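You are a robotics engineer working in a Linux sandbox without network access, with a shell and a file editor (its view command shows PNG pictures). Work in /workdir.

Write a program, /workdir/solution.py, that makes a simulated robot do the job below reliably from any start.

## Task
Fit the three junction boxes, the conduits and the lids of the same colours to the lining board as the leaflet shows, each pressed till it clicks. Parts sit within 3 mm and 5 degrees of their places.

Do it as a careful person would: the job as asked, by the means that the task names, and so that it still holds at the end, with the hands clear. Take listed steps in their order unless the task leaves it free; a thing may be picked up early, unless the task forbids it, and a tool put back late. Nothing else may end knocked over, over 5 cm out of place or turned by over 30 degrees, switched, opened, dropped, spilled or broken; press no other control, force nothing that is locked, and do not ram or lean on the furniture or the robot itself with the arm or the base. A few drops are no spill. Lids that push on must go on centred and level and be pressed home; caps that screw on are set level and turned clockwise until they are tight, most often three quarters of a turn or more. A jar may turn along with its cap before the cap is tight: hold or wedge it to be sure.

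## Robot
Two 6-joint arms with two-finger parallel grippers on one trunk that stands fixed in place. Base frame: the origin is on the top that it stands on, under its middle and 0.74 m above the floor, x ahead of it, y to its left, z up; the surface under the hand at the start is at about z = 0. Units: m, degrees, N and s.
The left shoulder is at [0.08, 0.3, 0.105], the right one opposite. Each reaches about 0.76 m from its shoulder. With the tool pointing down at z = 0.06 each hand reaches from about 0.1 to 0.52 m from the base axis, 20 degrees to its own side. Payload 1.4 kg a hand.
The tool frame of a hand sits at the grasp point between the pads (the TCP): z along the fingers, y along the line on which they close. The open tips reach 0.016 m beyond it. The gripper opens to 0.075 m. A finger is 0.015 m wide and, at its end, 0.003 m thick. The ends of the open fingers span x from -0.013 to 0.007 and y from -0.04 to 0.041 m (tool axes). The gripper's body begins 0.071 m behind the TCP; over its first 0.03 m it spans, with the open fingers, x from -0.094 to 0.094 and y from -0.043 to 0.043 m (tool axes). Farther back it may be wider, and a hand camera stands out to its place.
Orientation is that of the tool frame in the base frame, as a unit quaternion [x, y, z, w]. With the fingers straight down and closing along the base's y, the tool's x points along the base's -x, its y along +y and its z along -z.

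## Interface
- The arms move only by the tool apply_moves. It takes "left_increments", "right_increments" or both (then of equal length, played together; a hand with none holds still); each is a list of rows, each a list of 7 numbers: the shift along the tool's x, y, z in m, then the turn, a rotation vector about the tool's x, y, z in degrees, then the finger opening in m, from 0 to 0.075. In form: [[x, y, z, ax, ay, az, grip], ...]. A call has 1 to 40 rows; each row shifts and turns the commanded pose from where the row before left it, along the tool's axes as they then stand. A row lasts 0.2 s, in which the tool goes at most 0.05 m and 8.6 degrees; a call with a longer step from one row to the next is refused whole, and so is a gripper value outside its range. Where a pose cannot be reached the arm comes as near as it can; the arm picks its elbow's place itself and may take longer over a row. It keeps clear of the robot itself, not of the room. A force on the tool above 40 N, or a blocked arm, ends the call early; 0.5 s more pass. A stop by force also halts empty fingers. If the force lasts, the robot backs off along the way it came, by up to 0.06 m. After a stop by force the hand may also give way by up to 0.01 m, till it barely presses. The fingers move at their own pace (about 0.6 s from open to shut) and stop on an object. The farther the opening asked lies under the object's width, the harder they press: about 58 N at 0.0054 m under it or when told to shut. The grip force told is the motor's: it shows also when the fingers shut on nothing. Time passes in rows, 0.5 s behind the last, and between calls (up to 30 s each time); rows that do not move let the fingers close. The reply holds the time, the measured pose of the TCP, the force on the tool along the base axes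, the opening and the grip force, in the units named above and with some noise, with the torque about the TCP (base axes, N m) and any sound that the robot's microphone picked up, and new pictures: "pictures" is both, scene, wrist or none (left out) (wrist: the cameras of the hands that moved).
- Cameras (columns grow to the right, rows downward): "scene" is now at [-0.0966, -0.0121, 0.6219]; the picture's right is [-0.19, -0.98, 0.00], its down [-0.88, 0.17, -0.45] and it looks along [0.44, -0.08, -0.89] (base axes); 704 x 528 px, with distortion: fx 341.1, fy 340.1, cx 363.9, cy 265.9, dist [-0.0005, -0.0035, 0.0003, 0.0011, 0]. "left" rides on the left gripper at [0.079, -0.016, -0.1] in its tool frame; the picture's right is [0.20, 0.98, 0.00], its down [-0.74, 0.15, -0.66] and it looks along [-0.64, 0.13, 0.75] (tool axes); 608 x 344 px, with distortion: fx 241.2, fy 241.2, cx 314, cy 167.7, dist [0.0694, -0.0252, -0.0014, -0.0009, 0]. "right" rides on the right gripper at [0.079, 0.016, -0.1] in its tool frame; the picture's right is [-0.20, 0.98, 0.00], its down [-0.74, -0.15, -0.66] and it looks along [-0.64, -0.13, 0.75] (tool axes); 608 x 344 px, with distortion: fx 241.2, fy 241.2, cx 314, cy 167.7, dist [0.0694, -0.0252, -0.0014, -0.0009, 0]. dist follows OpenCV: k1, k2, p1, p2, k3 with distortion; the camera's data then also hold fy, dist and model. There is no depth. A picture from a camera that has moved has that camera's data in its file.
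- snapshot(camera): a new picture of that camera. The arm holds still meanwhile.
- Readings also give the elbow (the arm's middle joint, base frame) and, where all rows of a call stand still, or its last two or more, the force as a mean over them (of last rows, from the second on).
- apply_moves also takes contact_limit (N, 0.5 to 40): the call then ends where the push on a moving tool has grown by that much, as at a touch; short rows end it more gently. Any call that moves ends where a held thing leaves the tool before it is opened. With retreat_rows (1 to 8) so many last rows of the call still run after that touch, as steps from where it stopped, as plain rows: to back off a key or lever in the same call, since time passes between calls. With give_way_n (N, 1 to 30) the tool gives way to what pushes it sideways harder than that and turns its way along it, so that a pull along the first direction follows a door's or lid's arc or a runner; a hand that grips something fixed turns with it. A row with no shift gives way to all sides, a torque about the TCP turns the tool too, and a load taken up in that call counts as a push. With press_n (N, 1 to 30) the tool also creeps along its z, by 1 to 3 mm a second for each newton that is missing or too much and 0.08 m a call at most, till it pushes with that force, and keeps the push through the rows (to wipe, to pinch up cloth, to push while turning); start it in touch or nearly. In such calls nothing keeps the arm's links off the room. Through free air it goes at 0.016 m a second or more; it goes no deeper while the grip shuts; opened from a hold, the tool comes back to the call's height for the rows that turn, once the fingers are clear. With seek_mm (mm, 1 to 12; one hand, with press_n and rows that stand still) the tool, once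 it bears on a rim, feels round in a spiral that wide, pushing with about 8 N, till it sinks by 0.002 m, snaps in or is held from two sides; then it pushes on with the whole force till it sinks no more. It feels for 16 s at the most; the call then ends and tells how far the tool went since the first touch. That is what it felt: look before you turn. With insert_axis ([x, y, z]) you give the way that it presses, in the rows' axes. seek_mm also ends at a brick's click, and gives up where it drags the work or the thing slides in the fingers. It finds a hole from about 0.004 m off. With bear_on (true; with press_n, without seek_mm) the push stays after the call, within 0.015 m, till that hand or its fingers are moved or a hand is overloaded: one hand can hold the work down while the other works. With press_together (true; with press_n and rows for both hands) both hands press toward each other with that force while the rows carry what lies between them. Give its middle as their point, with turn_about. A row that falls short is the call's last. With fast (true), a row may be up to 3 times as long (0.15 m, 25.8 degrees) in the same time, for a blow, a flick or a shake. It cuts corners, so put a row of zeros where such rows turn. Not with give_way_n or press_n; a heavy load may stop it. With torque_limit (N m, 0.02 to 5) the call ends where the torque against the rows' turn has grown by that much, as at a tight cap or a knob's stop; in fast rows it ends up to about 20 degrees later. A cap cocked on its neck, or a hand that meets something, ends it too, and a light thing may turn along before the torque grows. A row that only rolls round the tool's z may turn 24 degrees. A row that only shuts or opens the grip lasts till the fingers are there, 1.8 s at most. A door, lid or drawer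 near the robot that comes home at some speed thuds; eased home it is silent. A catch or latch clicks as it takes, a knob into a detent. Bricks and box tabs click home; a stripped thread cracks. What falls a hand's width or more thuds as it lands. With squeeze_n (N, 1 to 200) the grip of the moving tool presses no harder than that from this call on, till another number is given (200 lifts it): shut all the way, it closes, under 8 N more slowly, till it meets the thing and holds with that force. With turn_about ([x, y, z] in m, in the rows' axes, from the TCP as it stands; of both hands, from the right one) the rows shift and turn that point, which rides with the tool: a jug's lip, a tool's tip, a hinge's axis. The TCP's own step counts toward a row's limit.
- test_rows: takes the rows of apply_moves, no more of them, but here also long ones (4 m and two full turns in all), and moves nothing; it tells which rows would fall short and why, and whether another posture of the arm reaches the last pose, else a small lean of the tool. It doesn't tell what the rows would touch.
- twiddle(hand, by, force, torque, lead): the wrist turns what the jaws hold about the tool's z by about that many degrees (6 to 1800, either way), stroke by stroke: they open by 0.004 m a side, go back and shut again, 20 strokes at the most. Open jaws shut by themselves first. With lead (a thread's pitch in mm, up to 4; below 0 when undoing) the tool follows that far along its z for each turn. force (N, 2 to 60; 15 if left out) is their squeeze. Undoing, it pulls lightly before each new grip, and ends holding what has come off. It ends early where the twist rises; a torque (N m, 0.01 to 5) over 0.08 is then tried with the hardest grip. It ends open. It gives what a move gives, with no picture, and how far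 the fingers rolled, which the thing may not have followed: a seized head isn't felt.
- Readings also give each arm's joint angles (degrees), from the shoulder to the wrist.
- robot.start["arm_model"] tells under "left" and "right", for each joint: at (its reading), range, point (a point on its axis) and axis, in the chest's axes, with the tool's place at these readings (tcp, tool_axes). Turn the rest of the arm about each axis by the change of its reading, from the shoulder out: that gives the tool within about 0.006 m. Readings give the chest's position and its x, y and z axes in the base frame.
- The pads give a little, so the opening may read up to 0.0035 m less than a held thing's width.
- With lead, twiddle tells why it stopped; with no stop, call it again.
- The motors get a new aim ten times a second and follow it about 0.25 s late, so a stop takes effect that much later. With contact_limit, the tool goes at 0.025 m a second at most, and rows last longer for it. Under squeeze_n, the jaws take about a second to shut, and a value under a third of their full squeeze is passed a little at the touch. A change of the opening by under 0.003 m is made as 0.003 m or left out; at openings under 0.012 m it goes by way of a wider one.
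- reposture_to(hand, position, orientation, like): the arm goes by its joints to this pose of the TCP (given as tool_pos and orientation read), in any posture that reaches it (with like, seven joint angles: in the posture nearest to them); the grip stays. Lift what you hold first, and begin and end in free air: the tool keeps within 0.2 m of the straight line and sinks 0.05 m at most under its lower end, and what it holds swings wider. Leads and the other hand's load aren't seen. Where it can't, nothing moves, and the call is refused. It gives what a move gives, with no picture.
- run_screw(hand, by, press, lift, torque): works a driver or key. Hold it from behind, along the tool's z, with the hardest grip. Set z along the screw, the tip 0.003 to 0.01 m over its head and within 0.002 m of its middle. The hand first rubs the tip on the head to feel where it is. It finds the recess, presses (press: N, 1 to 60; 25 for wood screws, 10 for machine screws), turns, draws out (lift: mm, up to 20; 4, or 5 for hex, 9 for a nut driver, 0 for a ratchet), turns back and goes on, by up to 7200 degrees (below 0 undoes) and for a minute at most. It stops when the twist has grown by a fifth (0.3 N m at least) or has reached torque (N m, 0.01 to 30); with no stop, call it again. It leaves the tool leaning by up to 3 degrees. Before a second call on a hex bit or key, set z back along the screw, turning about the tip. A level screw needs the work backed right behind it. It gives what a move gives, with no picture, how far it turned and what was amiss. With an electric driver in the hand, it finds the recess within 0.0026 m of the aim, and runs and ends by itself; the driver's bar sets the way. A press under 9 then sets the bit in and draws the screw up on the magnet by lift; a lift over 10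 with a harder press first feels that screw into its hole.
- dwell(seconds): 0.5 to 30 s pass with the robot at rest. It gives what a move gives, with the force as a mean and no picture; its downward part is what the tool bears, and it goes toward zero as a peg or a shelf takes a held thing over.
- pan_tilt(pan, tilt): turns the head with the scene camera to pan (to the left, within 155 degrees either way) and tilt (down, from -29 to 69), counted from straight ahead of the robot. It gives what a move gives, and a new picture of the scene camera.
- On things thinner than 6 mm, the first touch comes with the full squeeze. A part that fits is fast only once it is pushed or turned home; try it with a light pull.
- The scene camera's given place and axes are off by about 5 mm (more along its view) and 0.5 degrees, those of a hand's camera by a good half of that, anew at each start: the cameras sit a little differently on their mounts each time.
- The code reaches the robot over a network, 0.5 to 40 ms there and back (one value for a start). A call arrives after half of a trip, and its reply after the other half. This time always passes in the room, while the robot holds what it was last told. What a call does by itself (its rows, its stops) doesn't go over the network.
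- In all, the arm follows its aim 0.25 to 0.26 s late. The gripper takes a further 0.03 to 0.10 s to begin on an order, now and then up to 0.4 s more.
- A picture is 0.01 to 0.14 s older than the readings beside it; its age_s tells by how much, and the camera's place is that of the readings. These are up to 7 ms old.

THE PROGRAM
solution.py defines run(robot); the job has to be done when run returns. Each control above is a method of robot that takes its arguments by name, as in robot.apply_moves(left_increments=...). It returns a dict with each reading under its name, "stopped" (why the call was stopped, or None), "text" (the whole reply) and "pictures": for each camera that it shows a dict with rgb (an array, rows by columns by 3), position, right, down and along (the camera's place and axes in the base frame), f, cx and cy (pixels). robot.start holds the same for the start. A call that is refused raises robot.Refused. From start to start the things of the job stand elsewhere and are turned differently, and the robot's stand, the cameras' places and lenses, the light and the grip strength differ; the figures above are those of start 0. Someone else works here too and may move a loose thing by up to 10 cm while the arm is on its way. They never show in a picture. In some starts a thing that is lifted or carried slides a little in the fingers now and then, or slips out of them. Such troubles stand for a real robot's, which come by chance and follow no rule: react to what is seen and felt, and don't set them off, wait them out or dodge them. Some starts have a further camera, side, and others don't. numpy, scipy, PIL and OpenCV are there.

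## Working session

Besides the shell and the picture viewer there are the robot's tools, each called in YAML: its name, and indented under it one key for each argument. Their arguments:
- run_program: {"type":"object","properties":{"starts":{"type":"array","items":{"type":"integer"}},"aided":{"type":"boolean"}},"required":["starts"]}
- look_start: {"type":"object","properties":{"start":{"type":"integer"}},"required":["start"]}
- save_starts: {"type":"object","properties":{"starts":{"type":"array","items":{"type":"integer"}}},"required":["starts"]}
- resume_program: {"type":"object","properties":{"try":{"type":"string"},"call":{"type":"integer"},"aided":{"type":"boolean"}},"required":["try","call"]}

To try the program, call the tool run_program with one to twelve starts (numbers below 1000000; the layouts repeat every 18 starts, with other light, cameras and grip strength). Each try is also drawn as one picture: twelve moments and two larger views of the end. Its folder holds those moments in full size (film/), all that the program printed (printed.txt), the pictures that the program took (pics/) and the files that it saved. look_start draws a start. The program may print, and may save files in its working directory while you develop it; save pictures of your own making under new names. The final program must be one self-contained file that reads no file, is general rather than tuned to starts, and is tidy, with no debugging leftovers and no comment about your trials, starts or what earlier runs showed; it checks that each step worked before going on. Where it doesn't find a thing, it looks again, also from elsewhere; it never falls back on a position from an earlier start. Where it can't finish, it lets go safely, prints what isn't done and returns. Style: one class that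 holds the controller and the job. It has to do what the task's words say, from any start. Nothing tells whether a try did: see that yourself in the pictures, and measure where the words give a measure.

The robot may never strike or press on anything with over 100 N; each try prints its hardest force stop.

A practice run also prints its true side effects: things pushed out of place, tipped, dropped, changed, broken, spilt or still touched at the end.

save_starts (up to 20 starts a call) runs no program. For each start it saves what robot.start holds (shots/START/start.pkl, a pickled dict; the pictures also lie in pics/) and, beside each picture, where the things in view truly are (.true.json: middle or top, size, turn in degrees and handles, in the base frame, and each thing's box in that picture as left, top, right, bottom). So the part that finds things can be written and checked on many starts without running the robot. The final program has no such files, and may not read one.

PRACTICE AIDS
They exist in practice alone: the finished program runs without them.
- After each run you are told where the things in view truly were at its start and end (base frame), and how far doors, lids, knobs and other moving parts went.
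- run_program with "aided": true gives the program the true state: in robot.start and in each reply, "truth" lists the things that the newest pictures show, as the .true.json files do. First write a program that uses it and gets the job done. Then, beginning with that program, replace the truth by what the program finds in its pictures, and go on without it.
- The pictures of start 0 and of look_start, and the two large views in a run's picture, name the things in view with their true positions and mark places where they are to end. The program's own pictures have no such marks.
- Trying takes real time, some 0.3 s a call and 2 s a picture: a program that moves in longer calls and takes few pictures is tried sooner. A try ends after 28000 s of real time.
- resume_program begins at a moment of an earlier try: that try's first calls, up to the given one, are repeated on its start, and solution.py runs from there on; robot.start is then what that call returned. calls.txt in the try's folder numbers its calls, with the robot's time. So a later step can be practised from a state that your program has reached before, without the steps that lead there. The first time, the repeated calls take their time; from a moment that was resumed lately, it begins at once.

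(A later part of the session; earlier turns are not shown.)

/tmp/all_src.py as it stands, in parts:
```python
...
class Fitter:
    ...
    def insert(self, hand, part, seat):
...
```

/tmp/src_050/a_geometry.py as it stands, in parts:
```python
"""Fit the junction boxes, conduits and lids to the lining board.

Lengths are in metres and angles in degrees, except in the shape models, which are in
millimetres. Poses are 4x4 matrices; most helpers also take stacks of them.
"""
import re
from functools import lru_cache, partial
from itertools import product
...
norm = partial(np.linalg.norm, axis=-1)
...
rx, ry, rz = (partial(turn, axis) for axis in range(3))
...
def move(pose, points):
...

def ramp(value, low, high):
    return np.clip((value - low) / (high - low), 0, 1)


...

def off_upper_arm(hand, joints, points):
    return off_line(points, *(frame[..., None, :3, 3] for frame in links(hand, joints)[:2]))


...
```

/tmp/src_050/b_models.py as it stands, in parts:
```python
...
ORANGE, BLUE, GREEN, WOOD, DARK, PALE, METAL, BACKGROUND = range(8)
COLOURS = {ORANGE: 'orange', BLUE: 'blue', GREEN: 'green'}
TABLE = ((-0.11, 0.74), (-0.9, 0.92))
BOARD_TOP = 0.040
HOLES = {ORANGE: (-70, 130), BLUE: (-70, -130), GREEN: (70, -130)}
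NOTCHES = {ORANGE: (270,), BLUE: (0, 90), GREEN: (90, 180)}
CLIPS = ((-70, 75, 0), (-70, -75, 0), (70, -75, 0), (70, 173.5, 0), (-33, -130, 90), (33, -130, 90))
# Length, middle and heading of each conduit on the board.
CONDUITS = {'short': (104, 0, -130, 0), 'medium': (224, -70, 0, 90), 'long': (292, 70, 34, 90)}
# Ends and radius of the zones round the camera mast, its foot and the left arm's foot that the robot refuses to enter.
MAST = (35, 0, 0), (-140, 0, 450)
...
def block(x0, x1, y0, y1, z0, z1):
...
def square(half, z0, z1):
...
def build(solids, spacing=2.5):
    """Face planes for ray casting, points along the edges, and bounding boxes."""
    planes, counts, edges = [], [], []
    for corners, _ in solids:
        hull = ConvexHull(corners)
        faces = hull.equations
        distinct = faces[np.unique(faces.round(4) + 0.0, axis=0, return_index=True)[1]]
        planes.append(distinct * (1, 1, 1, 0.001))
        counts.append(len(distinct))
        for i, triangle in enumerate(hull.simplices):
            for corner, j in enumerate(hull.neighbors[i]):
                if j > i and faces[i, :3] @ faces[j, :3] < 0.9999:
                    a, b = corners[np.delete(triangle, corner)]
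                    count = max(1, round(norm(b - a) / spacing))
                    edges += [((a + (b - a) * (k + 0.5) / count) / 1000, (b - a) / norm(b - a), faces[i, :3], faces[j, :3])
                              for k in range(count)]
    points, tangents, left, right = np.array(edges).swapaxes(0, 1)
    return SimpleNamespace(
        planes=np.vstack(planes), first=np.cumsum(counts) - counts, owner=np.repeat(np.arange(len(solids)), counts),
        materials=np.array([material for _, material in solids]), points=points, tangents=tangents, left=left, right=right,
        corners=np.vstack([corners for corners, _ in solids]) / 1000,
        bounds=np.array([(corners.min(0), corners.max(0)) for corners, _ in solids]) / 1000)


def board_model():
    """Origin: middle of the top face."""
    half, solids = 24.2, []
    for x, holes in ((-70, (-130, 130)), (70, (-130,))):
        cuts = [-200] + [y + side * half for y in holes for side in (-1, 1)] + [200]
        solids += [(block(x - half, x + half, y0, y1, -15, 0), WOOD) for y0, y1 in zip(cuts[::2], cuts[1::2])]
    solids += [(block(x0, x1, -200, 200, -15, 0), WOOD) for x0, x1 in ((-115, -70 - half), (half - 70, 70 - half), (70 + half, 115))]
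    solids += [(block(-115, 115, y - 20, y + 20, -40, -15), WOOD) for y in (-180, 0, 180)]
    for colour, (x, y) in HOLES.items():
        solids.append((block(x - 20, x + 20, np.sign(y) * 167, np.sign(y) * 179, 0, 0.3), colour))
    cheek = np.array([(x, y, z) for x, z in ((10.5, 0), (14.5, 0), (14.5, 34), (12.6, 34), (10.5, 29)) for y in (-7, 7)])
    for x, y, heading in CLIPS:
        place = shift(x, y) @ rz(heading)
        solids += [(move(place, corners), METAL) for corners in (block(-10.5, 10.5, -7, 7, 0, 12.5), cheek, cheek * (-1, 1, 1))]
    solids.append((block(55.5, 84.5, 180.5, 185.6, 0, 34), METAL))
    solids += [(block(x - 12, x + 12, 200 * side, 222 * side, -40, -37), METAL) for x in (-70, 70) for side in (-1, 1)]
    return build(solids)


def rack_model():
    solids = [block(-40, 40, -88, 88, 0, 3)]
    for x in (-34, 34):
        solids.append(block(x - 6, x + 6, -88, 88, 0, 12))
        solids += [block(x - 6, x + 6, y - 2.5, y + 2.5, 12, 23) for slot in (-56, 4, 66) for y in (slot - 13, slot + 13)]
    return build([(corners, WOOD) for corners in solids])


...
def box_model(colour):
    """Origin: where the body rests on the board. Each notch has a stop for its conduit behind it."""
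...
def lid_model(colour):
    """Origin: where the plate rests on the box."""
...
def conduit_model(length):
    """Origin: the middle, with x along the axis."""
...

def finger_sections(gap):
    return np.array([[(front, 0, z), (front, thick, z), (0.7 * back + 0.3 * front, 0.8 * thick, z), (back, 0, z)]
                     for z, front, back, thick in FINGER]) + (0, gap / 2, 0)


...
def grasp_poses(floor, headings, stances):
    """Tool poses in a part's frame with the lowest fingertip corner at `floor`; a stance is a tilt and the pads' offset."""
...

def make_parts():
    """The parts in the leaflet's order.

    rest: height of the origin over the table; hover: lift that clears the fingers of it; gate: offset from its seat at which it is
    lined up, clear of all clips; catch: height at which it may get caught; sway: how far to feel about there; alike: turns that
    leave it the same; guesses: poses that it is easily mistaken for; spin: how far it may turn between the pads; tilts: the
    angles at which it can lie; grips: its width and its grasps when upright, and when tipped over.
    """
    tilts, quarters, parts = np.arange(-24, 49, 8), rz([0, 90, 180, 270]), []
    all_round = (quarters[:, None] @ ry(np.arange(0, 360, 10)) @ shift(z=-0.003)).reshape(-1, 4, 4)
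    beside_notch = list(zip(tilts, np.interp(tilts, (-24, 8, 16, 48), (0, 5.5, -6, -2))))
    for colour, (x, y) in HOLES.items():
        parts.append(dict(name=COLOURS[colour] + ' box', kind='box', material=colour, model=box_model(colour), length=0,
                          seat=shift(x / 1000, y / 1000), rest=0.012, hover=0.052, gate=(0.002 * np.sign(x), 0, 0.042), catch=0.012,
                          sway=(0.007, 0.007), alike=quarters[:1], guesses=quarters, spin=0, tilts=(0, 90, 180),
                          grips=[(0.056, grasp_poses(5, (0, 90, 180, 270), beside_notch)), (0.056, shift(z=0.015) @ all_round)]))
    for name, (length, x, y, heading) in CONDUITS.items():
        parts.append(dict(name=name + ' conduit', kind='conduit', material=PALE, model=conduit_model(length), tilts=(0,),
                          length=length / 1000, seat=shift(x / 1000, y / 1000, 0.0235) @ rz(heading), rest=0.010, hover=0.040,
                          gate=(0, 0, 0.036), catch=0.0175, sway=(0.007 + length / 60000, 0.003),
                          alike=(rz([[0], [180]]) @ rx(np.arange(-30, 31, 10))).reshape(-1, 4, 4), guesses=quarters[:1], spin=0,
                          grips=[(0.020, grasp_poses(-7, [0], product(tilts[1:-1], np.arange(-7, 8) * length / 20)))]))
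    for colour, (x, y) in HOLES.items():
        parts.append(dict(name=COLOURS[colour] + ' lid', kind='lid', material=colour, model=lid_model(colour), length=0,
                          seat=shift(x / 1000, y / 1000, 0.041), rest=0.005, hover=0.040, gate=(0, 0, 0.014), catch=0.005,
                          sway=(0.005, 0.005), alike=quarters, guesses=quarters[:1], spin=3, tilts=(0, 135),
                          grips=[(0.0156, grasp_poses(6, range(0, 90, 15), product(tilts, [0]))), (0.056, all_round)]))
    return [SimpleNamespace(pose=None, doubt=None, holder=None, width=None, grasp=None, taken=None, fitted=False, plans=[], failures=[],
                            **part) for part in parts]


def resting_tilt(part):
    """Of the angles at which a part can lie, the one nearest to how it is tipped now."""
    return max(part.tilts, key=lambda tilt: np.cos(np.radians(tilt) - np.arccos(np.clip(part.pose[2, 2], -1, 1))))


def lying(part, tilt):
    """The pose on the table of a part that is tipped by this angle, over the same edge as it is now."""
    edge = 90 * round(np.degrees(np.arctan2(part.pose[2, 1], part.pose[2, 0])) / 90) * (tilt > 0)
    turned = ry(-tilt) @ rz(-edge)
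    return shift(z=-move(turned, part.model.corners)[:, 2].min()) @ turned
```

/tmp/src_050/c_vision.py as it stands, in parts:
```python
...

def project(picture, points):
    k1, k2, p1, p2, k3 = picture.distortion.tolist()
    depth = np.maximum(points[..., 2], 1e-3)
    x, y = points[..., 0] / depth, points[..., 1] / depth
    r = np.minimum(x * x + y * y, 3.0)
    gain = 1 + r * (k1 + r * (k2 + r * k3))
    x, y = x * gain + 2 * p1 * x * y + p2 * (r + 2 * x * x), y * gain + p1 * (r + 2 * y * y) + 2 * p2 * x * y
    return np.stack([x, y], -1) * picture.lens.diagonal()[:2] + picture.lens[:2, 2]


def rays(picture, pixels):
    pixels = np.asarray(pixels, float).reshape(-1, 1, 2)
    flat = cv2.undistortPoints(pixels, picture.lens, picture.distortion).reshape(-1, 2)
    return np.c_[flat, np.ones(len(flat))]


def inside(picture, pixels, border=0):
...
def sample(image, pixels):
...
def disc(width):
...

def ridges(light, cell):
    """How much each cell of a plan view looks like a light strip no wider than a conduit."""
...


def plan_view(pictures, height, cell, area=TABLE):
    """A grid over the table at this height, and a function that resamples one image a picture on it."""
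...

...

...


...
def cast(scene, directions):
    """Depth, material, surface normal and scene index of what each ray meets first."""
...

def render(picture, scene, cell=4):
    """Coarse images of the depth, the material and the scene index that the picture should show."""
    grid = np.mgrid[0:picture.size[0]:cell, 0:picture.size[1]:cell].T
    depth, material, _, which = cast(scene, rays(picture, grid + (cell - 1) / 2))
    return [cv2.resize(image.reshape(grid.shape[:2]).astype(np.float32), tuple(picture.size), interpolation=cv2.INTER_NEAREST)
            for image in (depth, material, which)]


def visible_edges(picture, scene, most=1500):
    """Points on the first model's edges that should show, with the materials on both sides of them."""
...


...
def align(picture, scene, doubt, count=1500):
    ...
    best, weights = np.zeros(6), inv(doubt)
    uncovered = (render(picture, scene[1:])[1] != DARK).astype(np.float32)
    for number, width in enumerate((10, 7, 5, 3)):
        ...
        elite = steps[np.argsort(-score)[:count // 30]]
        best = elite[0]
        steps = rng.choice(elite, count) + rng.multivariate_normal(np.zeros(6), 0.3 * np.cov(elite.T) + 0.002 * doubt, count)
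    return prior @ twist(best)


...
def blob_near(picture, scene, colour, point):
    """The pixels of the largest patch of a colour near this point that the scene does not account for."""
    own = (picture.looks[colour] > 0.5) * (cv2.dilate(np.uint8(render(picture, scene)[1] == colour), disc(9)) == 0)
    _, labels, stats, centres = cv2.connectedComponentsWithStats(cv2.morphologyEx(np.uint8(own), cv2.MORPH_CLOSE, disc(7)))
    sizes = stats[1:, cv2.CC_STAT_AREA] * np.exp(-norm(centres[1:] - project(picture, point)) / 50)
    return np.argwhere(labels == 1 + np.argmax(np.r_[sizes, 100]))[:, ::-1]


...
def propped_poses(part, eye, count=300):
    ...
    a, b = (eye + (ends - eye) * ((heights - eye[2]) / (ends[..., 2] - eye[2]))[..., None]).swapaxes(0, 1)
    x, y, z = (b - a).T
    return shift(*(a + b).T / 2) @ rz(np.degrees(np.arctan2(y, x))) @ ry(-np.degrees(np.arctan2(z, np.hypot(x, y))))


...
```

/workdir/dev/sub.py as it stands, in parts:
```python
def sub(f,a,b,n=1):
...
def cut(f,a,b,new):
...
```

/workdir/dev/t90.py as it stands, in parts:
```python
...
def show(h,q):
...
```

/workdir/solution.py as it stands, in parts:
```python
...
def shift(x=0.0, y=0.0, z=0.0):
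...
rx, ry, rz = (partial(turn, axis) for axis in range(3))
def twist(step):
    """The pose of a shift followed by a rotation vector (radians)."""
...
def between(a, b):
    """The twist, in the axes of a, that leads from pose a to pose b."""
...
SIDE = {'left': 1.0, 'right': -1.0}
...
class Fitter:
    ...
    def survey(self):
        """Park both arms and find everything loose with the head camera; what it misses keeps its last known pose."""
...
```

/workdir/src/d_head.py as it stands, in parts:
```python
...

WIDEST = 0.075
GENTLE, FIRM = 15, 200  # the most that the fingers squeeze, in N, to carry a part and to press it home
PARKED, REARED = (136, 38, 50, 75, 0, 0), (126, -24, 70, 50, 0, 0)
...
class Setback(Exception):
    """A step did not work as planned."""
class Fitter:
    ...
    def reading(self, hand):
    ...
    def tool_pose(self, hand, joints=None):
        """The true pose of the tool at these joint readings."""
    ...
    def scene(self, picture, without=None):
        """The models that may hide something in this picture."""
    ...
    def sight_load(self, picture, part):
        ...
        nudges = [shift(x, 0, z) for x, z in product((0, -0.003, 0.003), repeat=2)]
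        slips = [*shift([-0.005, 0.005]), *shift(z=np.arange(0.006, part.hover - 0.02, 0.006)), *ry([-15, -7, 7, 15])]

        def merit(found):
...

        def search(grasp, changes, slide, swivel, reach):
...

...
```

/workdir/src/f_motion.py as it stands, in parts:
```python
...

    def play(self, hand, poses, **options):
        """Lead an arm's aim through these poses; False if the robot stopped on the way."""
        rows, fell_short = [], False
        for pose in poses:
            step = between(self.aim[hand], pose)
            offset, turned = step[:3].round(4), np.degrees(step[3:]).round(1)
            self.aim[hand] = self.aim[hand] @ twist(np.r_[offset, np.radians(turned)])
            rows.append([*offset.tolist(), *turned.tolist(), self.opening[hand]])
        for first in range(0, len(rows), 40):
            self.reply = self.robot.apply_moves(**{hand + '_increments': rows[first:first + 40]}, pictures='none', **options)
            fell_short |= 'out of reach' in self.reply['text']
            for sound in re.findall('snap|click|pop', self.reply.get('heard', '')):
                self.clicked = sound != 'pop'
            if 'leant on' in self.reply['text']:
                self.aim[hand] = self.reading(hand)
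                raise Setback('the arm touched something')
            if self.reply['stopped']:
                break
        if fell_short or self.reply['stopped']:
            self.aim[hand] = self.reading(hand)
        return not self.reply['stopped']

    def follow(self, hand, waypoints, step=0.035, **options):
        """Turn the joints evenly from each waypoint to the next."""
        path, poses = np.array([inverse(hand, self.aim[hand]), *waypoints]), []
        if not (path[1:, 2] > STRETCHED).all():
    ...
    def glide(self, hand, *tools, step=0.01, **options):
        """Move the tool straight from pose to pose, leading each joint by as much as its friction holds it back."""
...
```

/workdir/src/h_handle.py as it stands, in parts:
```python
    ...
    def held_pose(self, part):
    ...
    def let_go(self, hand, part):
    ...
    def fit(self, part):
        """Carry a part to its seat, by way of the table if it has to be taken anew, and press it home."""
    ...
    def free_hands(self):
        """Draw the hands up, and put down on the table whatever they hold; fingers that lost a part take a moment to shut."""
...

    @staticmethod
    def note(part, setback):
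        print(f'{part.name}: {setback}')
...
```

```bash
cd /workdir/dev; python3 - <<'E'
from sub import *
sub('d_head.py','''        slips = [*shift([-0.005, 0.005]), *shift(z=np.arange(0.006, part.hover - 0.02, 0.006)), *ry([-15, -7, 7, 15])]
''','''        depths = np.arange(0.006, part.model.corners[:, 2].max(), 0.006)
        slips = [*shift([-0.005, 0.005]), *shift(z=depths), *ry([-15, -7, 7, 15])]
''')
cut('f_motion.py','    def play(','    def follow(','''    def play(self, hand, poses, **options):
        """Lead an arm's aim through these poses; False if the robot stopped on the way."""
        fell_short = False
        for first in range(0, len(poses), 40):
            aim, rows = self.aim[hand], []
            for pose in poses[first:first + 40]:
                step = between(aim, pose)
                offset, turned = step[:3].round(4), np.degrees(step[3:]).round(1)
                aim = aim @ twist(np.r_[offset, np.radians(turned)])
                rows.append([*offset.tolist(), *turned.tolist(), self.opening[hand]])
            self.reply = self.robot.apply_moves(**{hand + '_increments': rows}, pictures='none', **options)
            self.aim[hand] = aim
            fell_short |= 'out of reach' in self.reply['text']
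            for sound in re.findall('snap|click|pop', self.reply.get('heard', '')):
                self.clicked = sound != 'pop'
            if 'leant on' in self.reply['text']:
                self.aim[hand] = self.reading(hand)
                raise Setback('the arm touched something')
            if self.reply['stopped']:
                break
        if fell_short or self.reply['stopped']:
            self.aim[hand] = self.reading(hand)
        return not self.reply['stopped']

''')
cut('h_handle.py','''    @staticmethod
    def note(''',None,'''    def lower_loads(self):
        """Lower a part that can be carried nowhere till it touches something, and let it go there."""
        for part in filter(None, map(self.load, SIDE)):
            below = shift(z=part.rest - self.held_pose(part)[2, 3]) @ self.tool_pose(part.holder)
            self.glide(part.holder, below, contact_limit=8)
            self.let_go(part.holder, part)

    def succeeds(self, label, step):
        """Try a step; it also fails if the robot refuses a call or a computation finds no solution."""
        try:
            step()
        except (Setback, self.robot.Refused, ValueError) as setback:
            print(f'{label}: {setback}')
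            return False
        return True

    def attempt(self, part, again):
        """Find a part and fit it; after a setback, first clear the hands and survey the table anew."""
        if again:
            self.free_hands()
        if again or self.board.pose is None:
            self.survey()
        if part.pose is None:
            self.search(part)
        self.fit(part)

    def persist(self, part):
        for number in range(ATTEMPTS):
            if self.succeeds(part.name, partial(self.attempt, part, again=number > 0)):
                return True
            part.failures += part.plans[-1:]
        return False

    def work(self):
        """Fit the parts in their order for as long as that works, and end with empty hands, folded away."""
        for part in self.parts:
            if not self.persist(part):
                break
        for step in (self.free_hands, self.lower_loads, self.park):
            self.succeeds('standing down', step)
        undone = [part.name for part in self.parts if not part.fitted]
        print('Not done: ' + ', '.join(undone) if undone else 'All parts are fitted.')
''')
sub('d_head.py','WIDEST = 0.075\n','ATTEMPTS = 8\nWIDEST = 0.075\n') if 'WIDEST = 0.075' in open('../src/d_head.py').read() else print('no')
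E
cd ..; ./mkfinal; cp solution.py /tmp/before_wrap.py; awk 'length($0)>120{print FILENAME":"FNR": "$0}' src/*.py | sed 's/src\///' | cut -c1-230
```

```text
a_geometry.py:148:     """A posture with the tool about this much higher and drawn in to this radius, as nearly in the same attitude as can be."""
b_models.py:17: FINGER = np.array([(15, 6, -4.6, 2.7), (3, 6.4, -15, 3.8), (-22, 8.8, -32, 8), (-44, 9.2, -53, 17), (-60, 8.3, -86, 28)])
b_models.py:47:                     edges += [((a + (b - a) * (k + 0.5) / count) / 1000, (b - a) / norm(b - a), faces[i, :3], faces[j, :3])
b_models.py:52:         materials=np.array([material for _, material in solids]), points=points, tangents=tangents, left=left, right=right,
b_models.py:63:     solids += [(block(x0, x1, -200, 200, -15, 0), WOOD) for x0, x1 in ((-115, -70 - half), (half - 70, 70 - half), (70 + half, 115))]
b_models.py:67:     cheek = np.array([(x, y, z) for x, z in ((10.5, 0), (14.5, 0), (14.5, 34), (12.6, 34), (10.5, 29)) for y in (-7, 7)])
b_models.py:70:         solids += [(move(place, corners), METAL) for corners in (block(-10.5, 10.5, -7, 7, 0, 12.5), cheek, cheek * (-1, 1, 1))]
b_models.py:80:         solids += [block(x - 6, x + 6, y - 2.5, y + 2.5, 12, 23) for slot in (-56, 4, 66) for y in (slot - 13, slot + 13)]
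b_models.py:87:     strips = [np.array([(x, y, 265 * t) for t in pair for x in (142 * t - 92, 96) for y in (-211, 211)]) for pair in zip(steps, steps[1:])]
b_models.py:135:     square(42, -40, 300), block(-40, 270, -38, 38, -35, 95), block(-42, 90, -42, 42, -110, 35), square(42, -110, 0), block(-96, 100, -70, 70, -130, 15))]
b_models.py:144:     spheres += [(x, y, -84, 22) for x in (-76, -44, -12) for y in (-24, 0, 24)] + [(-44, 0, z, 33) for z in (-115, -145, -175)]
b_models.py:179:     """Tool poses in a part's frame with the lowest fingertip corner at `floor`; a stance is a tilt and the pads' offset."""
b_models.py:192:     rest: height of the origin over the table; hover: lift that clears the fingers of it; gate: offset from its seat at which it is
b_models.py:193:     lined up, clear of all clips; catch: height at which it may get caught; sway: how far to feel about there; alike: turns that
b_models.py:194:     leave it the same; guesses: poses that it is easily mistaken for; spin: how far it may turn between the pads; tilts: the
b_models.py:202:                           seat=shift(x / 1000, y / 1000), rest=0.012, hover=0.052, gate=(0.002 * np.sign(x), 0, 0.042), catch=0.012,
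b_models.py:204:                           grips=[(0.056, grasp_poses(5, (0, 90, 180, 270), beside_notch)), (0.056, shift(z=0.015) @ all_round)]))
b_models.py:206:         parts.append(dict(name=name + ' conduit', kind='conduit', material=PALE, model=conduit_model(length), tilts=(0,),
b_models.py:207:                           length=length / 1000, seat=shift(x / 1000, y / 1000, 0.0235) @ rz(heading), rest=0.010, hover=0.040,
b_models.py:209:                           alike=(rz([[0], [180]]) @ rx(np.arange(-30, 31, 10))).reshape(-1, 4, 4), guesses=quarters[:1], spin=0,
b_models.py:213:                           seat=shift(x / 1000, y / 1000, 0.041), rest=0.005, hover=0.040, gate=(0, 0, 0.014), catch=0.005,
b_models.py:216:     return [SimpleNamespace(pose=None, doubt=None, holder=None, width=None, grasp=None, taken=None, fitted=False, plans=[], failures=[],
c_vision.py:21:     looks[WOOD] = ramp(red - blue, 0.08, 0.25) * ramp(red, -0.1, 0) * ramp(-blue - 0.25 * red, -0.06, 0) * (1 - looks[ORANGE])
c_vision.py:27:     return SimpleNamespace(camera=camera, given=given, lens=lens, distortion=np.array(shot.get('dist', [0.0] * 5), float),
c_vision.py:67:     grid = np.stack(np.meshgrid(np.arange(*area[0], cell), np.arange(*area[1], cell), height, indexing='ij'), -1)[:, :, 0]
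c_vision.py:82:     offsets = np.c_[np.mgrid[-radius:radius + 1, -radius:radius + 1].reshape(2, -1).T * cell, np.zeros((2 * radius + 1) ** 2)]
c_vision.py:87:             kernels[view] += weight * ramp(np.minimum(x - x0, x1 - x), -cell / 2, cell / 2) * ramp(np.minimum(y - y0, y1 - y), -cell / 2, cell / 2)
c_vision.py:88:         score = sum(cv2.filter2D(view, -1, kernel, borderType=cv2.BORDER_CONSTANT) for view, kernel in zip(views, kernels))
c_vision.py:114:         depth[near], material[near], normal[near], which[near] = enter[hit].min(1), model.materials[solid], normals[face], index
c_vision.py:122:     return [cv2.resize(image.reshape(grid.shape[:2]).astype(np.float32), tuple(picture.size), interpolation=cv2.INTER_NEAREST)
c_vision.py:150:     return SimpleNamespace(points=model.points[shown[keep]], pixels=pixels[keep], along=along[keep], across=across[keep],
c_vision.py:165:     quality = np.where(unmarked[:, None], crease, ramp(change, 0, 0.67)) * slope / (slope + 0.08) * ramp(slope, 0.015, 0.04)
c_vision.py:204:         score = (support * inside(picture, pixels) * sample(uncovered, pixels)).mean(1) - 0.002 * (steps @ weights * steps).sum(1)
c_vision.py:207:         steps = rng.choice(elite, count) + rng.multivariate_normal(np.zeros(6), 0.3 * np.cov(elite.T) + 0.002 * doubt, count)
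c_vision.py:235:     _, labels, stats, centres = cv2.connectedComponentsWithStats(cv2.morphologyEx(np.uint8(own), cv2.MORPH_CLOSE, disc(7)))
c_vision.py:249:     return twist(np.c_[places, turns.as_rotvec()][np.argsort(norm(extents + places @ normals.T) / places[:, 2])[:count]])
c_vision.py:263:     """How far the first model, a tube, must slide for its nearest end in view to meet the first break in its even skin."""
c_vision.py:269:         skin = move(pose, shift(side * (half + slides[:, None]), radius * np.cos(facing), radius * np.sin(facing))[..., :3, 3])
d_head.py:9: # The errors of a camera's place: joint offsets, then twists of the base, of the hand, and one that changes with posture.
d_head.py:38:             for name, model in (('board', board_model), ('rack', rack_model), ('leaflet', leaflet_model), ('stand', stand_model)))
d_head.py:57:         return twist(error[..., 6:12]) @ forward(camera, joints + sag(joints) + error[..., :6]) @ offset @ inv(self.fingers[camera])
d_head.py:102:         scene, hand = [(thing.model, inv(picture.pose) @ thing.pose) for thing in self.standing(without)], picture.camera
d_head.py:117:         expected = inv(self.camera_pose(camera, picture.given, error + np.r_[np.zeros((1, 24)), 1e-5 * np.eye(24)])) @ thing.pose
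d_head.py:151:         fits = [track(picture, [(part.model, start)] + others, spread(10, 10), reaches=(8, 6, 4, 2.5, 2)) for start in starts]
d_head.py:172:         """Correct how a part sits in the hand: the pads centre and square it, but it can slide and swivel between them."""
e_survey.py:77:         return resample([render(picture, [(thing.model, inv(picture.pose) @ thing.pose) for thing in things], 2)[1] <= last
e_survey.py:86:                 patches += [(len(views), weight, x - r, x + r, y - r, y + r) for weight, r in ((1.2, half), (-0.2, 2 * half))]
e_survey.py:109:         unclear = resample([np.maximum(picture.looks[:WOOD].sum(0), ramp(-picture.light, -3.6, -3.2)) for picture in pictures])
e_survey.py:110:         claimed = [thing for thing in self.standing() if thing is self.leaflet or getattr(thing, 'material', None) == colour]
e_survey.py:111:         evidence = (own - 1 + np.maximum(own, unclear)) * (1 - self.hidden(pictures, resample, claimed + self.arms(pictures)))
e_survey.py:121:                 cv2.fillConvexPoly(outline, cv2.convexHull(((shadow - middle) / cell + 50.5)[:, ::-1].astype(np.int32)), 1)
e_survey.py:134:         """Conduits are light grey ridges on the table, or grey strips on the rack or new on the board; the longest is taken first."""
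e_survey.py:140:         on_rack = cv2.erode(self.hidden(pictures, resample, [thing for thing in self.standing() if thing is self.rack]), disc(5))
e_survey.py:149:             patches = [(0, 1, -half, half, -4, 4), (1, -0.5, half + 5, half + 35, -4, 4), (1, -0.5, -half - 35, -half - 5, -4, 4)]
e_survey.py:162:         axis = move(inv(self.board.pose) @ shift(*rise * 1.5) @ part.pose, np.outer((-0.3, 0, 0.3), (part.length, 0, 0)))
e_survey.py:180:         part.pose = shift(*points[20, :2], heights[20]) @ rz(np.degrees(np.arctan2(along[1], along[0]))) @ ry(-np.degrees(slopes[best]))
f_motion.py:53:                 self.follow(hand, [inverse(hand, self.aim[hand]) + gain * (self.joints_for(hand, tool) - self.joints(hand))] * 3)
f_motion.py:77:         return self.follow(part.holder, np.clip(path + np.outer(shake * (-1) ** np.arange(len(path)), FRICTION), LOWEST, HIGHEST))
f_motion.py:86:         room = np.minimum(clearance(things, move(tools, spheres[:, :3]), spheres[:, 3], most), body_room(hand, joints, gap))
f_motion.py:91:             room = np.minimum(room, np.minimum(clearance(things, points, 0, most), off_upper_arm(hand, joints, points).min(-1) - 0.045))
f_motion.py:96:         """Waypoints from one posture to another: ever higher arches, also drawn in, and at last with the arm tucked up."""
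f_motion.py:143:         tools = base @ rz(np.degrees(np.arctan2(y, x))) @ shift(radii[:, None], 0, 0.17) @ ry(-np.arange(0, 41, 4)) @ rz(roll) @ DOWN
f_motion.py:149:         """Joint angles near a grasp from which the camera looks steeply down on the part, or on one end of a long one."""
f_motion.py:165:         cost = 3 * (ramp(abs(x), 0.7, 1.1) + ramp(abs(y + 0.35), 0.15, 0.35) + hidden) + norm(sight_lines[..., :2]) / sight_lines[..., 2]
f_motion.py:166:         cost = (cost[:, ::2] + 3 * ramp(abs(y[:, 1::2]), 0.6, 0.75)).min(1) + norm(joints - self.joints_for(hand, tool)) / 100
g_plan.py:13:         """For each grasp of a part: what it costs to hold or press the part so at the best of these sites, and its pose there."""
g_plan.py:17:         pressing, lifted = self.pushing(hand, stack[0], grasps, force), self.joints_for(hand, shift(z=part.hover + 0.008) @ tools)
g_plan.py:24:             posture = 2 * ramp(-spare[able], -12, -2) ** 2 + ((lean - 10) / 30) ** 2 + (side / 30) ** 2 + 2 * ramp(-elbow, -75, -35) ** 2
g_plan.py:25:             crowding = 4 * ramp(-room[1:].min(0), -0.01, 0) ** 2 + np.interp(room.min(0), (-0.012, -0.002, 0.001), (50, 10, 0))
g_plan.py:48:         """The cheapest way to carry a part to its goal, or to a site from where that goes better; grasps that failed cost more.
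g_plan.py:50:         The goal is its seat; that of a part which is tipped over is to stand on an edge, from where it falls nearer to upright.
g_plan.py:56:             return SimpleNamespace(cost=costs[hand][index], hand=hand, grasp=grasps[index], target=target[hand].pose[index],
h_handle.py:89:         self.bear_down(part, seat @ shift(x, y, part.catch - 0.002) @ rz(2 * swell * np.sin(0.7 * phase)), 3, 1.2 * swell)
h_handle.py:97:         rocking = seat @ twist(np.outer(0.05 * np.sin(np.linspace(0, 2 * np.pi, 13)), np.r_[0, 0, 0, part.grasp[:3, 1]]))
h_handle.py:130:         """A conduit that got caught has swivelled in the fingers: it sticks out farther than was thought at the end that rose."""
h_handle.py:146:             self.glide(hand, *shift((x, 0), (y, 0), part.catch + np.array([0.006, -0.001])) @ seat @ part.grasp, step=0.004)
h_handle.py:186:         """Draw the hands up, and put down on the table whatever they hold; fingers that lost a part take a moment to shut."""
h_handle.py:198:                 free, back = (self.rate(hand, part, sites, part.grasp[None]) for sites in (self.free_sites(part, resting_tilt(part)), part.pose))
```

```bash
cd /workdir; rm -rf /tmp/src_053; cp -r src /tmp/src_053; cd dev; cat > /tmp/ed1.py <<'E'
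import sys; sys.path.insert(0,'/workdir/dev')
from sub import *
A='a_geometry.py'
sub(A,'''"""Fit the junction boxes, conduits and lids to the lining board.

Lengths''','''"""Fit the junction boxes, conduits and lids to the lining board.

The head camera finds the board and the loose parts. Shape models fitted to the edges in the hand cameras' pictures
give exact poses, and correct the soft arms' readings on the way. Each part is then picked up, lined up over its seat,
felt in, pressed till it clicks, and looked at.

Lengths''')
sub(A,'''Lengths are in metres and angles in degrees, except in the shape models, which are in
millimetres. Poses are 4x4 matrices; most helpers also take stacks of them.''','''Lengths are in metres and angles in degrees, except in the shape models, which are in millimetres. Poses are 4x4
matrices; most helpers also take stacks of them. A "doubt" is the covariance of a pose's error, as a twist.''')
sub(A,'''    """A posture with the tool about this much higher and drawn in to this radius, as nearly in the same attitude as can be."""''',
'''    """A posture with the tool about this much higher and drawn in to this radius, in much the same attitude."""''')
sub(A,'''def ramp(value, low, high):
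''','''def heading_of(vector):
    return np.degrees(np.arctan2(vector[..., 1], vector[..., 0]))


def ramp(value, low, high):
    """0 up to `low`, 1 from `high` on, and a straight slope between."""
''')
sub(A,'''def off_upper_arm(hand, joints, points):
''','''def off_upper_arm(hand, joints, points):
    """Distances of points from the upper arm's axis."""
''')

B='b_models.py'
sub(B,'''FINGER = np.array([(15, 6, -4.6, 2.7), (3, 6.4, -15, 3.8), (-22, 8.8, -32, 8), (-44, 9.2, -53, 17), (-60, 8.3, -86, 28)])''',
'''FINGER = np.array([(15, 6, -4.6, 2.7), (3, 6.4, -15, 3.8), (-22, 8.8, -32, 8), (-44, 9.2, -53, 17),
                   (-60, 8.3, -86, 28)])''')
sub(B,'''HOLES = {''','''# On the board: the middle of each box's hole, the sides of its notches, and the place and heading of each clip.
HOLES = {''')
sub(B,'''# Length, middle and heading of each conduit on the board.''','''# Length, middle and heading of each conduit on the board.''')
sub(B,'''# Ends and radius of the zones round the camera mast, its foot and the left arm's foot that the robot refuses to enter.''',
'''# Ends and radius of the zones that the robot refuses to enter: round the camera mast, its foot and an arm's foot.''')
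sub(B,'''                    edges += [((a + (b - a) * (k + 0.5) / count) / 1000, (b - a) / norm(b - a), faces[i, :3], faces[j, :3])
                              for k in range(count)]
''','''                    points = [(a + (b - a) * (k + 0.5) / count) / 1000 for k in range(count)]
                    edges += [(point, (b - a) / norm(b - a), faces[i, :3], faces[j, :3]) for point in points]
''')
sub(B,'''        materials=np.array([material for _, material in solids]), points=points, tangents=tangents, left=left, right=right,
''','''        materials=np.array([material for _, material in solids]),
        points=points, tangents=tangents, left=left, right=right,
''')
sub(B,'''    """Face planes for ray casting, points along the edges, and bounding boxes."""''',
'''    """A model: face planes for ray casting, edge points with the normals on both sides, and bounding boxes."""''')
sub(B,'''    solids += [(block(x0, x1, -200, 200, -15, 0), WOOD) for x0, x1 in ((-115, -70 - half), (half - 70, 70 - half), (70 + half, 115))]
''','''    for x0, x1 in ((-115, -70 - half), (half - 70, 70 - half), (70 + half, 115)):
        solids.append((block(x0, x1, -200, 200, -15, 0), WOOD))
''')
sub(B,'''    cheek = np.array([(x, y, z) for x, z in ((10.5, 0), (14.5, 0), (14.5, 34), (12.6, 34), (10.5, 29)) for y in (-7, 7)])
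    for x, y, heading in CLIPS:
        place = shift(x, y) @ rz(heading)
        solids += [(move(place, corners), METAL) for corners in (block(-10.5, 10.5, -7, 7, 0, 12.5), cheek, cheek * (-1, 1, 1))]
''','''    profile = (10.5, 0), (14.5, 0), (14.5, 34), (12.6, 34), (10.5, 29)
    cheek = np.array([(x, y, z) for x, z in profile for y in (-7, 7)])
    clip = block(-10.5, 10.5, -7, 7, 0, 12.5), cheek, cheek * (-1, 1, 1)
    for x, y, heading in CLIPS:
        solids += [(move(shift(x, y) @ rz(heading), corners), METAL) for corners in clip]
''')
sub(B,'''    solids += [(block(x - 12, x + 12, 200 * side, 222 * side, -40, -37), METAL) for x in (-70, 70) for side in (-1, 1)]
''','''    for x, side in product((-70, 70), (-1, 1)):
        solids.append((block(x - 12, x + 12, 200 * side, 222 * side, -40, -37), METAL))
''')
sub(B,'''def rack_model():
''','''def rack_model():
    """The conduits' rack: a plate with two slotted rails."""
''')
sub(B,'''        solids += [block(x - 6, x + 6, y - 2.5, y + 2.5, 12, 23) for slot in (-56, 4, 66) for y in (slot - 13, slot + 13)]
''','''        for slot in (-56, 4, 66):
            solids += [block(x - 6, x + 6, y - 2.5, y + 2.5, 12, 23) for y in (slot - 13, slot + 13)]
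''')
sub(B,'''    strips = [np.array([(x, y, 265 * t) for t in pair for x in (142 * t - 92, 96) for y in (-211, 211)]) for pair in zip(steps, steps[1:])]
''','''    strips = [np.array([(x, y, 265 * t) for t in pair for x in (142 * t - 92, 96) for y in (-211, 211)])
              for pair in zip(steps, steps[1:])]
''')
sub(B,'''def finger_sections(gap):
''','''def finger_sections(gap):
    """The corners of each section of one finger at this opening, in the tool's frame."""
''')
sub(B,'''    square(42, -40, 300), block(-40, 270, -38, 38, -35, 95), block(-42, 90, -42, 42, -110, 35), square(42, -110, 0), block(-96, 100, -70, 70, -130, 15))]
''','''    square(42, -40, 300), block(-40, 270, -38, 38, -35, 95), block(-42, 90, -42, 42, -110, 35), square(42, -110, 0),
    block(-96, 100, -70, 70, -130, 15))]
''')
sub(B,'''    spheres += [(x, y, -84, 22) for x in (-76, -44, -12) for y in (-24, 0, 24)] + [(-44, 0, z, 33) for z in (-115, -145, -175)]
''','''    spheres += [(x, y, -84, 22) for x in (-76, -44, -12) for y in (-24, 0, 24)]
    spheres += [(-44, 0, z, 33) for z in (-115, -145, -175)]
''')
sub(B,'''    """Tool poses in a part's frame with the lowest fingertip corner at `floor`; a stance is a tilt and the pads' offset."""''',
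'''    """Tool poses in a part's frame with the fingertips down to `floor`; a stance is a tilt and the pads' offset."""''')
cut(B,'def make_parts():','def resting_tilt','''def make_parts():
    """The parts in the leaflet's order, each with these fields besides its name, kind, material, model and length.

    seat: its pose on the board               rest: height of its origin over the table
    hover: lift that clears the fingers of it gate: offset from the seat where it is lined up, clear of all clips
    catch: height at which it may get caught  sway: how far to feel about at that height
    alike: turns that leave it the same       guesses: turns that it is easily mistaken for
    spin: how far it may turn between pads    tilts: the angles at which it can lie
    grips: its width and its grasps, first when it is upright, then when it is tipped over
    """
    tilts, quarters, parts = np.arange(-24, 49, 8), rz([0, 90, 180, 270]), []
    all_round = (quarters[:, None] @ ry(np.arange(0, 360, 10)) @ shift(z=-0.003)).reshape(-1, 4, 4)
    beside_notch = list(zip(tilts, np.interp(tilts, (-24, 8, 16, 48), (0, 5.5, -6, -2))))
    for colour, (x, y) in HOLES.items():
        parts.append(dict(
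            name=COLOURS[colour] + ' box', kind='box', material=colour, model=box_model(colour), length=0,
            seat=shift(x / 1000, y / 1000), rest=0.012, hover=0.052, gate=(0.002 * np.sign(x), 0, 0.042),
            catch=0.012, sway=(0.007, 0.007), alike=quarters[:1], guesses=quarters, spin=0, tilts=(0, 90, 180),
            grips=[(0.056, grasp_poses(5, (0, 90, 180, 270), beside_notch)), (0.056, shift(z=0.015) @ all_round)]))
    for name, (length, x, y, heading) in CONDUITS.items():
        parts.append(dict(
            name=name + ' conduit', kind='conduit', material=PALE, model=conduit_model(length), length=length / 1000,
            seat=shift(x / 1000, y / 1000, 0.0235) @ rz(heading), rest=0.010, hover=0.040, gate=(0, 0, 0.036),
            catch=0.0175, sway=(0.007 + length / 60000, 0.003), guesses=quarters[:1], spin=0, tilts=(0,),
            alike=(rz([[0], [180]]) @ rx(np.arange(-30, 31, 10))).reshape(-1, 4, 4),
            grips=[(0.020, grasp_poses(-7, [0], product(tilts[1:-1], np.arange(-7, 8) * length / 20)))]))
    for colour, (x, y) in HOLES.items():
        parts.append(dict(
            name=COLOURS[colour] + ' lid', kind='lid', material=colour, model=lid_model(colour), length=0,
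            seat=shift(x / 1000, y / 1000, 0.041), rest=0.005, hover=0.040, gate=(0, 0, 0.014),
            catch=0.005, sway=(0.005, 0.005), alike=quarters, guesses=quarters[:1], spin=3, tilts=(0, 135),
            grips=[(0.0156, grasp_poses(6, range(0, 90, 15), product(tilts, [0]))), (0.056, all_round)]))
    unknown = dict.fromkeys(('pose', 'doubt', 'holder', 'width', 'grasp', 'taken'))
    return [SimpleNamespace(fitted=False, plans=[], failures=[], **unknown, **part) for part in parts]


''')
sub(B,'''    seat: its pose on the board               rest: height of its origin over the table
    hover: lift that clears the fingers of it gate: offset from the seat where it is lined up, clear of all clips
    catch: height at which it may get caught  sway: how far to feel about at that height
    alike: turns that leave it the same       guesses: turns that it is easily mistaken for
    spin: how far it may turn between pads    tilts: the angles at which it can lie
    grips: its width and its grasps, first when it is upright, then when it is tipped over
''','''    seat     its pose on the board
    rest     the height of its origin when it stands on the table
    hover    the lift that clears the fingers of it
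    gate     the offset from its seat at which it is lined up, clear of all clips
    catch    the height over its seat at which it may get caught
    sway     how far to feel about at that height
    alike    the turns that leave it the same
    guesses  the turns that it is easily mistaken for
    spin     how far it may turn between the pads
    tilts    the angles at which it can lie
    grips    its width and its grasps: when it is upright, and when it is tipped over
    grasp    while it is held, the tool's pose in its frame, as last seen (`taken`: as the fingers closed)
''')
sub(B,"round(np.degrees(np.arctan2(part.pose[2, 1], part.pose[2, 0])) / 90)","round(heading_of(part.pose[2]) / 90)")

C='c_vision.py'
sub(C,'''    looks[WOOD] = ramp(red - blue, 0.08, 0.25) * ramp(red, -0.1, 0) * ramp(-blue - 0.25 * red, -0.06, 0) * (1 - looks[ORANGE])
''','''    looks[WOOD] = ramp(red - blue, 0.08, 0.25) * ramp(red, -0.1, 0) * ramp(-blue - 0.25 * red, -0.06, 0)
    looks[WOOD] *= 1 - looks[ORANGE]
''')
sub(C,'''    return SimpleNamespace(camera=camera, given=given, lens=lens, distortion=np.array(shot.get('dist', [0.0] * 5), float),
                           size=np.array(light.shape[::-1]), looks=looks, light=light,
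                           sharp=np.log(cv2.GaussianBlur(rgb, (0, 0), 0.6) + 20))
''','''    return SimpleNamespace(
        camera=camera, given=given, lens=lens, distortion=np.array(shot.get('dist', [0.0] * 5), float),
        size=np.array(light.shape[::-1]), looks=looks, light=light,
        sharp=np.log(cv2.GaussianBlur(rgb, (0, 0), 0.6) + 20))
''')
sub(C,'''def project(picture, points):
''','''def project(picture, points):
    """The pixels of points in the camera's frame."""
''')
sub(C,'''def rays(picture, pixels):
''','''def rays(picture, pixels):
    """The lines of sight through these pixels, as points at unit depth."""
''')
sub(C,'''def plan_view(pictures, height, cell, area=TABLE):''','''def plan_view(pictures, height, cell):''')
sub(C,'''    grid = np.stack(np.meshgrid(np.arange(*area[0], cell), np.arange(*area[1], cell), height, indexing='ij'), -1)[:, :, 0]
''','''    x, y = (np.arange(*span, cell) for span in TABLE)
    grid = np.stack(np.meshgrid(x, y, height, indexing='ij'), -1)[:, :, 0]
''')
sub(C,'''    offsets = np.c_[np.mgrid[-radius:radius + 1, -radius:radius + 1].reshape(2, -1).T * cell, np.zeros((2 * radius + 1) ** 2)]
''','''    offsets = np.mgrid[-radius:radius + 1, -radius:radius + 1, 0:1].reshape(3, -1).T * cell
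''')
sub(C,'''            kernels[view] += weight * ramp(np.minimum(x - x0, x1 - x), -cell / 2, cell / 2) * ramp(np.minimum(y - y0, y1 - y), -cell / 2, cell / 2)
        score = sum(cv2.filter2D(view, -1, kernel, borderType=cv2.BORDER_CONSTANT) for view, kernel in zip(views, kernels))
        score /= np.maximum(kernels, 0).sum()
''','''            within = ramp(np.array([np.minimum(x - x0, x1 - x), np.minimum(y - y0, y1 - y)]), -cell / 2, cell / 2)
            kernels[view] += weight * within[0] * within[1]
        score = sum(map(correlate, views, kernels)) / np.maximum(kernels, 0).sum()
''')
sub(C,'''def ridges(light, cell):''','''def correlate(image, kernel):
    return cv2.filter2D(image, -1, kernel, borderType=cv2.BORDER_CONSTANT)


def ridges(light, cell):''')
sub(C,'''        depth[near], material[near], normal[near], which[near] = enter[hit].min(1), model.materials[solid], normals[face], index
''','''        depth[near], material[near] = enter[hit].min(1), model.materials[solid]
        normal[near], which[near] = normals[face], index
''')
cut(C,'def render(','def visible_edges','''def render(picture, scene, cell=4):
    """A coarse image of the materials that the picture should show."""
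    grid = np.mgrid[0:picture.size[0]:cell, 0:picture.size[1]:cell].T
    materials = cast(scene, rays(picture, grid + (cell - 1) / 2))[1].reshape(grid.shape[:2])
    return cv2.resize(materials.astype(np.float32), tuple(picture.size), interpolation=cv2.INTER_NEAREST)


''')
sub(C,'render(picture, scene[1:])[1] != DARK','render(picture, scene[1:]) != DARK')
sub(C,'''    return SimpleNamespace(points=model.points[shown[keep]], pixels=pixels[keep], along=along[keep], across=across[keep],
                           behind=material[0, keep], ahead=material[3, keep])
''','''    return SimpleNamespace(points=model.points[shown[keep]], pixels=pixels[keep], along=along[keep],
                           across=across[keep], behind=material[0, keep], ahead=material[3, keep])
''')
sub(C,'''    quality = np.where(unmarked[:, None], crease, ramp(change, 0, 0.67)) * slope / (slope + 0.08) * ramp(slope, 0.015, 0.04)
''','''    colouring = np.where(unmarked[:, None], crease, ramp(change, 0, 0.67))
    quality = colouring * slope / (slope + 0.08) * ramp(slope, 0.015, 0.04)
''')
sub(C,'''        score = (support * inside(picture, pixels) * sample(uncovered, pixels)).mean(1) - 0.002 * (steps @ weights * steps).sum(1)
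''','''        score = (support * inside(picture, pixels) * sample(uncovered, pixels)).mean(1)
        score -= 0.002 * (steps @ weights * steps).sum(1)
''')
sub(C,'''        best = elite[0]
        steps = rng.choice(elite, count) + rng.multivariate_normal(np.zeros(6), 0.3 * np.cov(elite.T) + 0.002 * doubt, count)
''','''        best, scatter = elite[0], 0.3 * np.cov(elite.T) + 0.002 * doubt
        steps = rng.choice(elite, count) + rng.multivariate_normal(np.zeros(6), scatter, count)
''')
sub(C,'''    own = (picture.looks[colour] > 0.5) * (cv2.dilate(np.uint8(render(picture, scene)[1] == colour), disc(9)) == 0)
    _, labels, stats, centres = cv2.connectedComponentsWithStats(cv2.morphologyEx(np.uint8(own), cv2.MORPH_CLOSE, disc(7)))
''','''    claimed = cv2.dilate(np.uint8(render(picture, scene) == colour), disc(9))
    own = cv2.morphologyEx(np.uint8((picture.looks[colour] > 0.5) & (claimed == 0)), cv2.MORPH_CLOSE, disc(7))
    _, labels, stats, centres = cv2.connectedComponentsWithStats(own)
''')
sub(C,'''    return twist(np.c_[places, turns.as_rotvec()][np.argsort(norm(extents + places @ normals.T) / places[:, 2])[:count]])
''','''    misfit = norm(extents + places @ normals.T) / places[:, 2]
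    return twist(np.c_[places, turns.as_rotvec()][np.argsort(misfit)[:count]])
''')
sub(C,'''    x, y, z = (b - a).T
    return shift(*(a + b).T / 2) @ rz(np.degrees(np.arctan2(y, x))) @ ry(-np.degrees(np.arctan2(z, np.hypot(x, y))))
''','''    slope = np.degrees(np.arcsin((b - a)[:, 2] / norm(b - a)))
    return shift(*(a + b).T / 2) @ rz(heading_of(b - a)) @ ry(-slope)
''')
sub(C,'''    """How far the first model, a tube, must slide for its nearest end in view to meet the first break in its even skin."""''',
'''    """How far the first model, a tube, must slide for its nearest end in view to meet the first break in its skin."""''')
sub(C,'''        skin = move(pose, shift(side * (half + slides[:, None]), radius * np.cos(facing), radius * np.sin(facing))[..., :3, 3])
''','''        skin = shift(side * (half + slides[:, None]), radius * np.cos(facing), radius * np.sin(facing))[..., :3, 3]
        skin = move(pose, skin)
''')
E
python3 /tmp/ed1.py; grep -n "render(\|plan_view(" ../src/*.py | cut -c1-150; sed -n 1,16p ../src/d_head.py
```

```text
../src/c_vision.py:73:def plan_view(pictures, height, cell):
../src/c_vision.py:128:def render(picture, scene, cell=4):
../src/c_vision.py:197:    uncovered = (render(picture, scene[1:]) != DARK).astype(np.float32)
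../src/c_vision.py:245:    claimed = cv2.dilate(np.uint8(render(picture, scene) == colour), disc(9))
../src/e_survey.py:61:        grid, resample = plan_view(pictures, BOARD_TOP, 0.006)
../src/e_survey.py:77:        return resample([render(picture, [(thing.model, inv(picture.pose) @ thing.pose) for thing in things], 2)[1] <= last
../src/e_survey.py:84:            grid, resample = plan_view(pictures, height, 0.004)
../src/e_survey.py:94:        grid, resample = plan_view(pictures, 0.01, 0.004)
../src/e_survey.py:107:        grid, resample = plan_view(pictures, 0.0, cell)
../src/e_survey.py:136:        grid, resample = plan_view(pictures, height, cell)
# ---------------------------------------------------------------- the job

ATTEMPTS = 8
WIDEST = 0.075
GENTLE, FIRM = 15, 200  # the most that the fingers squeeze, in N, to carry a part and to press it home
PARKED, REARED = (136, 38, 50, 75, 0, 0), (126, -24, 70, 50, 0, 0)
FRICTION = np.array([0.2, 0.65, -0.7, 0.7, 0.5, 0.45])
STIFFNESS = np.array([80, 80, 80, 10, 10, 10])  # N m per radian
# The errors of a camera's place: joint offsets, then twists of the base, of the hand, and one that changes with posture.
ARM_ERROR = np.r_[0, 0.8, 0.4, 0, 0, 0, 0, 0, -0.002, 0, np.radians(-0.9), 0, np.zeros(12)]
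ARM_DOUBT = np.diag(np.r_[np.square([1.5, 1.5, 1.5, 3.5, 2.5, 3.5]), spread((12, 6, 2.5), (0.3, 0.4, 0.1)).diagonal(),
                          spread(2, 1.5).diagonal(), spread(2, 0.4).diagonal()])
DOUBTS = {'left': ARM_DOUBT, 'right': ARM_DOUBT,
          'scene': np.diag(np.r_[np.zeros(12), spread((4, 4, 7), 0.5).diagonal(), spread(1, 0.25).diagonal()])}
ON_TABLE = spread((8, 8, 0.3), (0.1, 0.1, 8))
FIXED = spread(0.01, 0.001)
```

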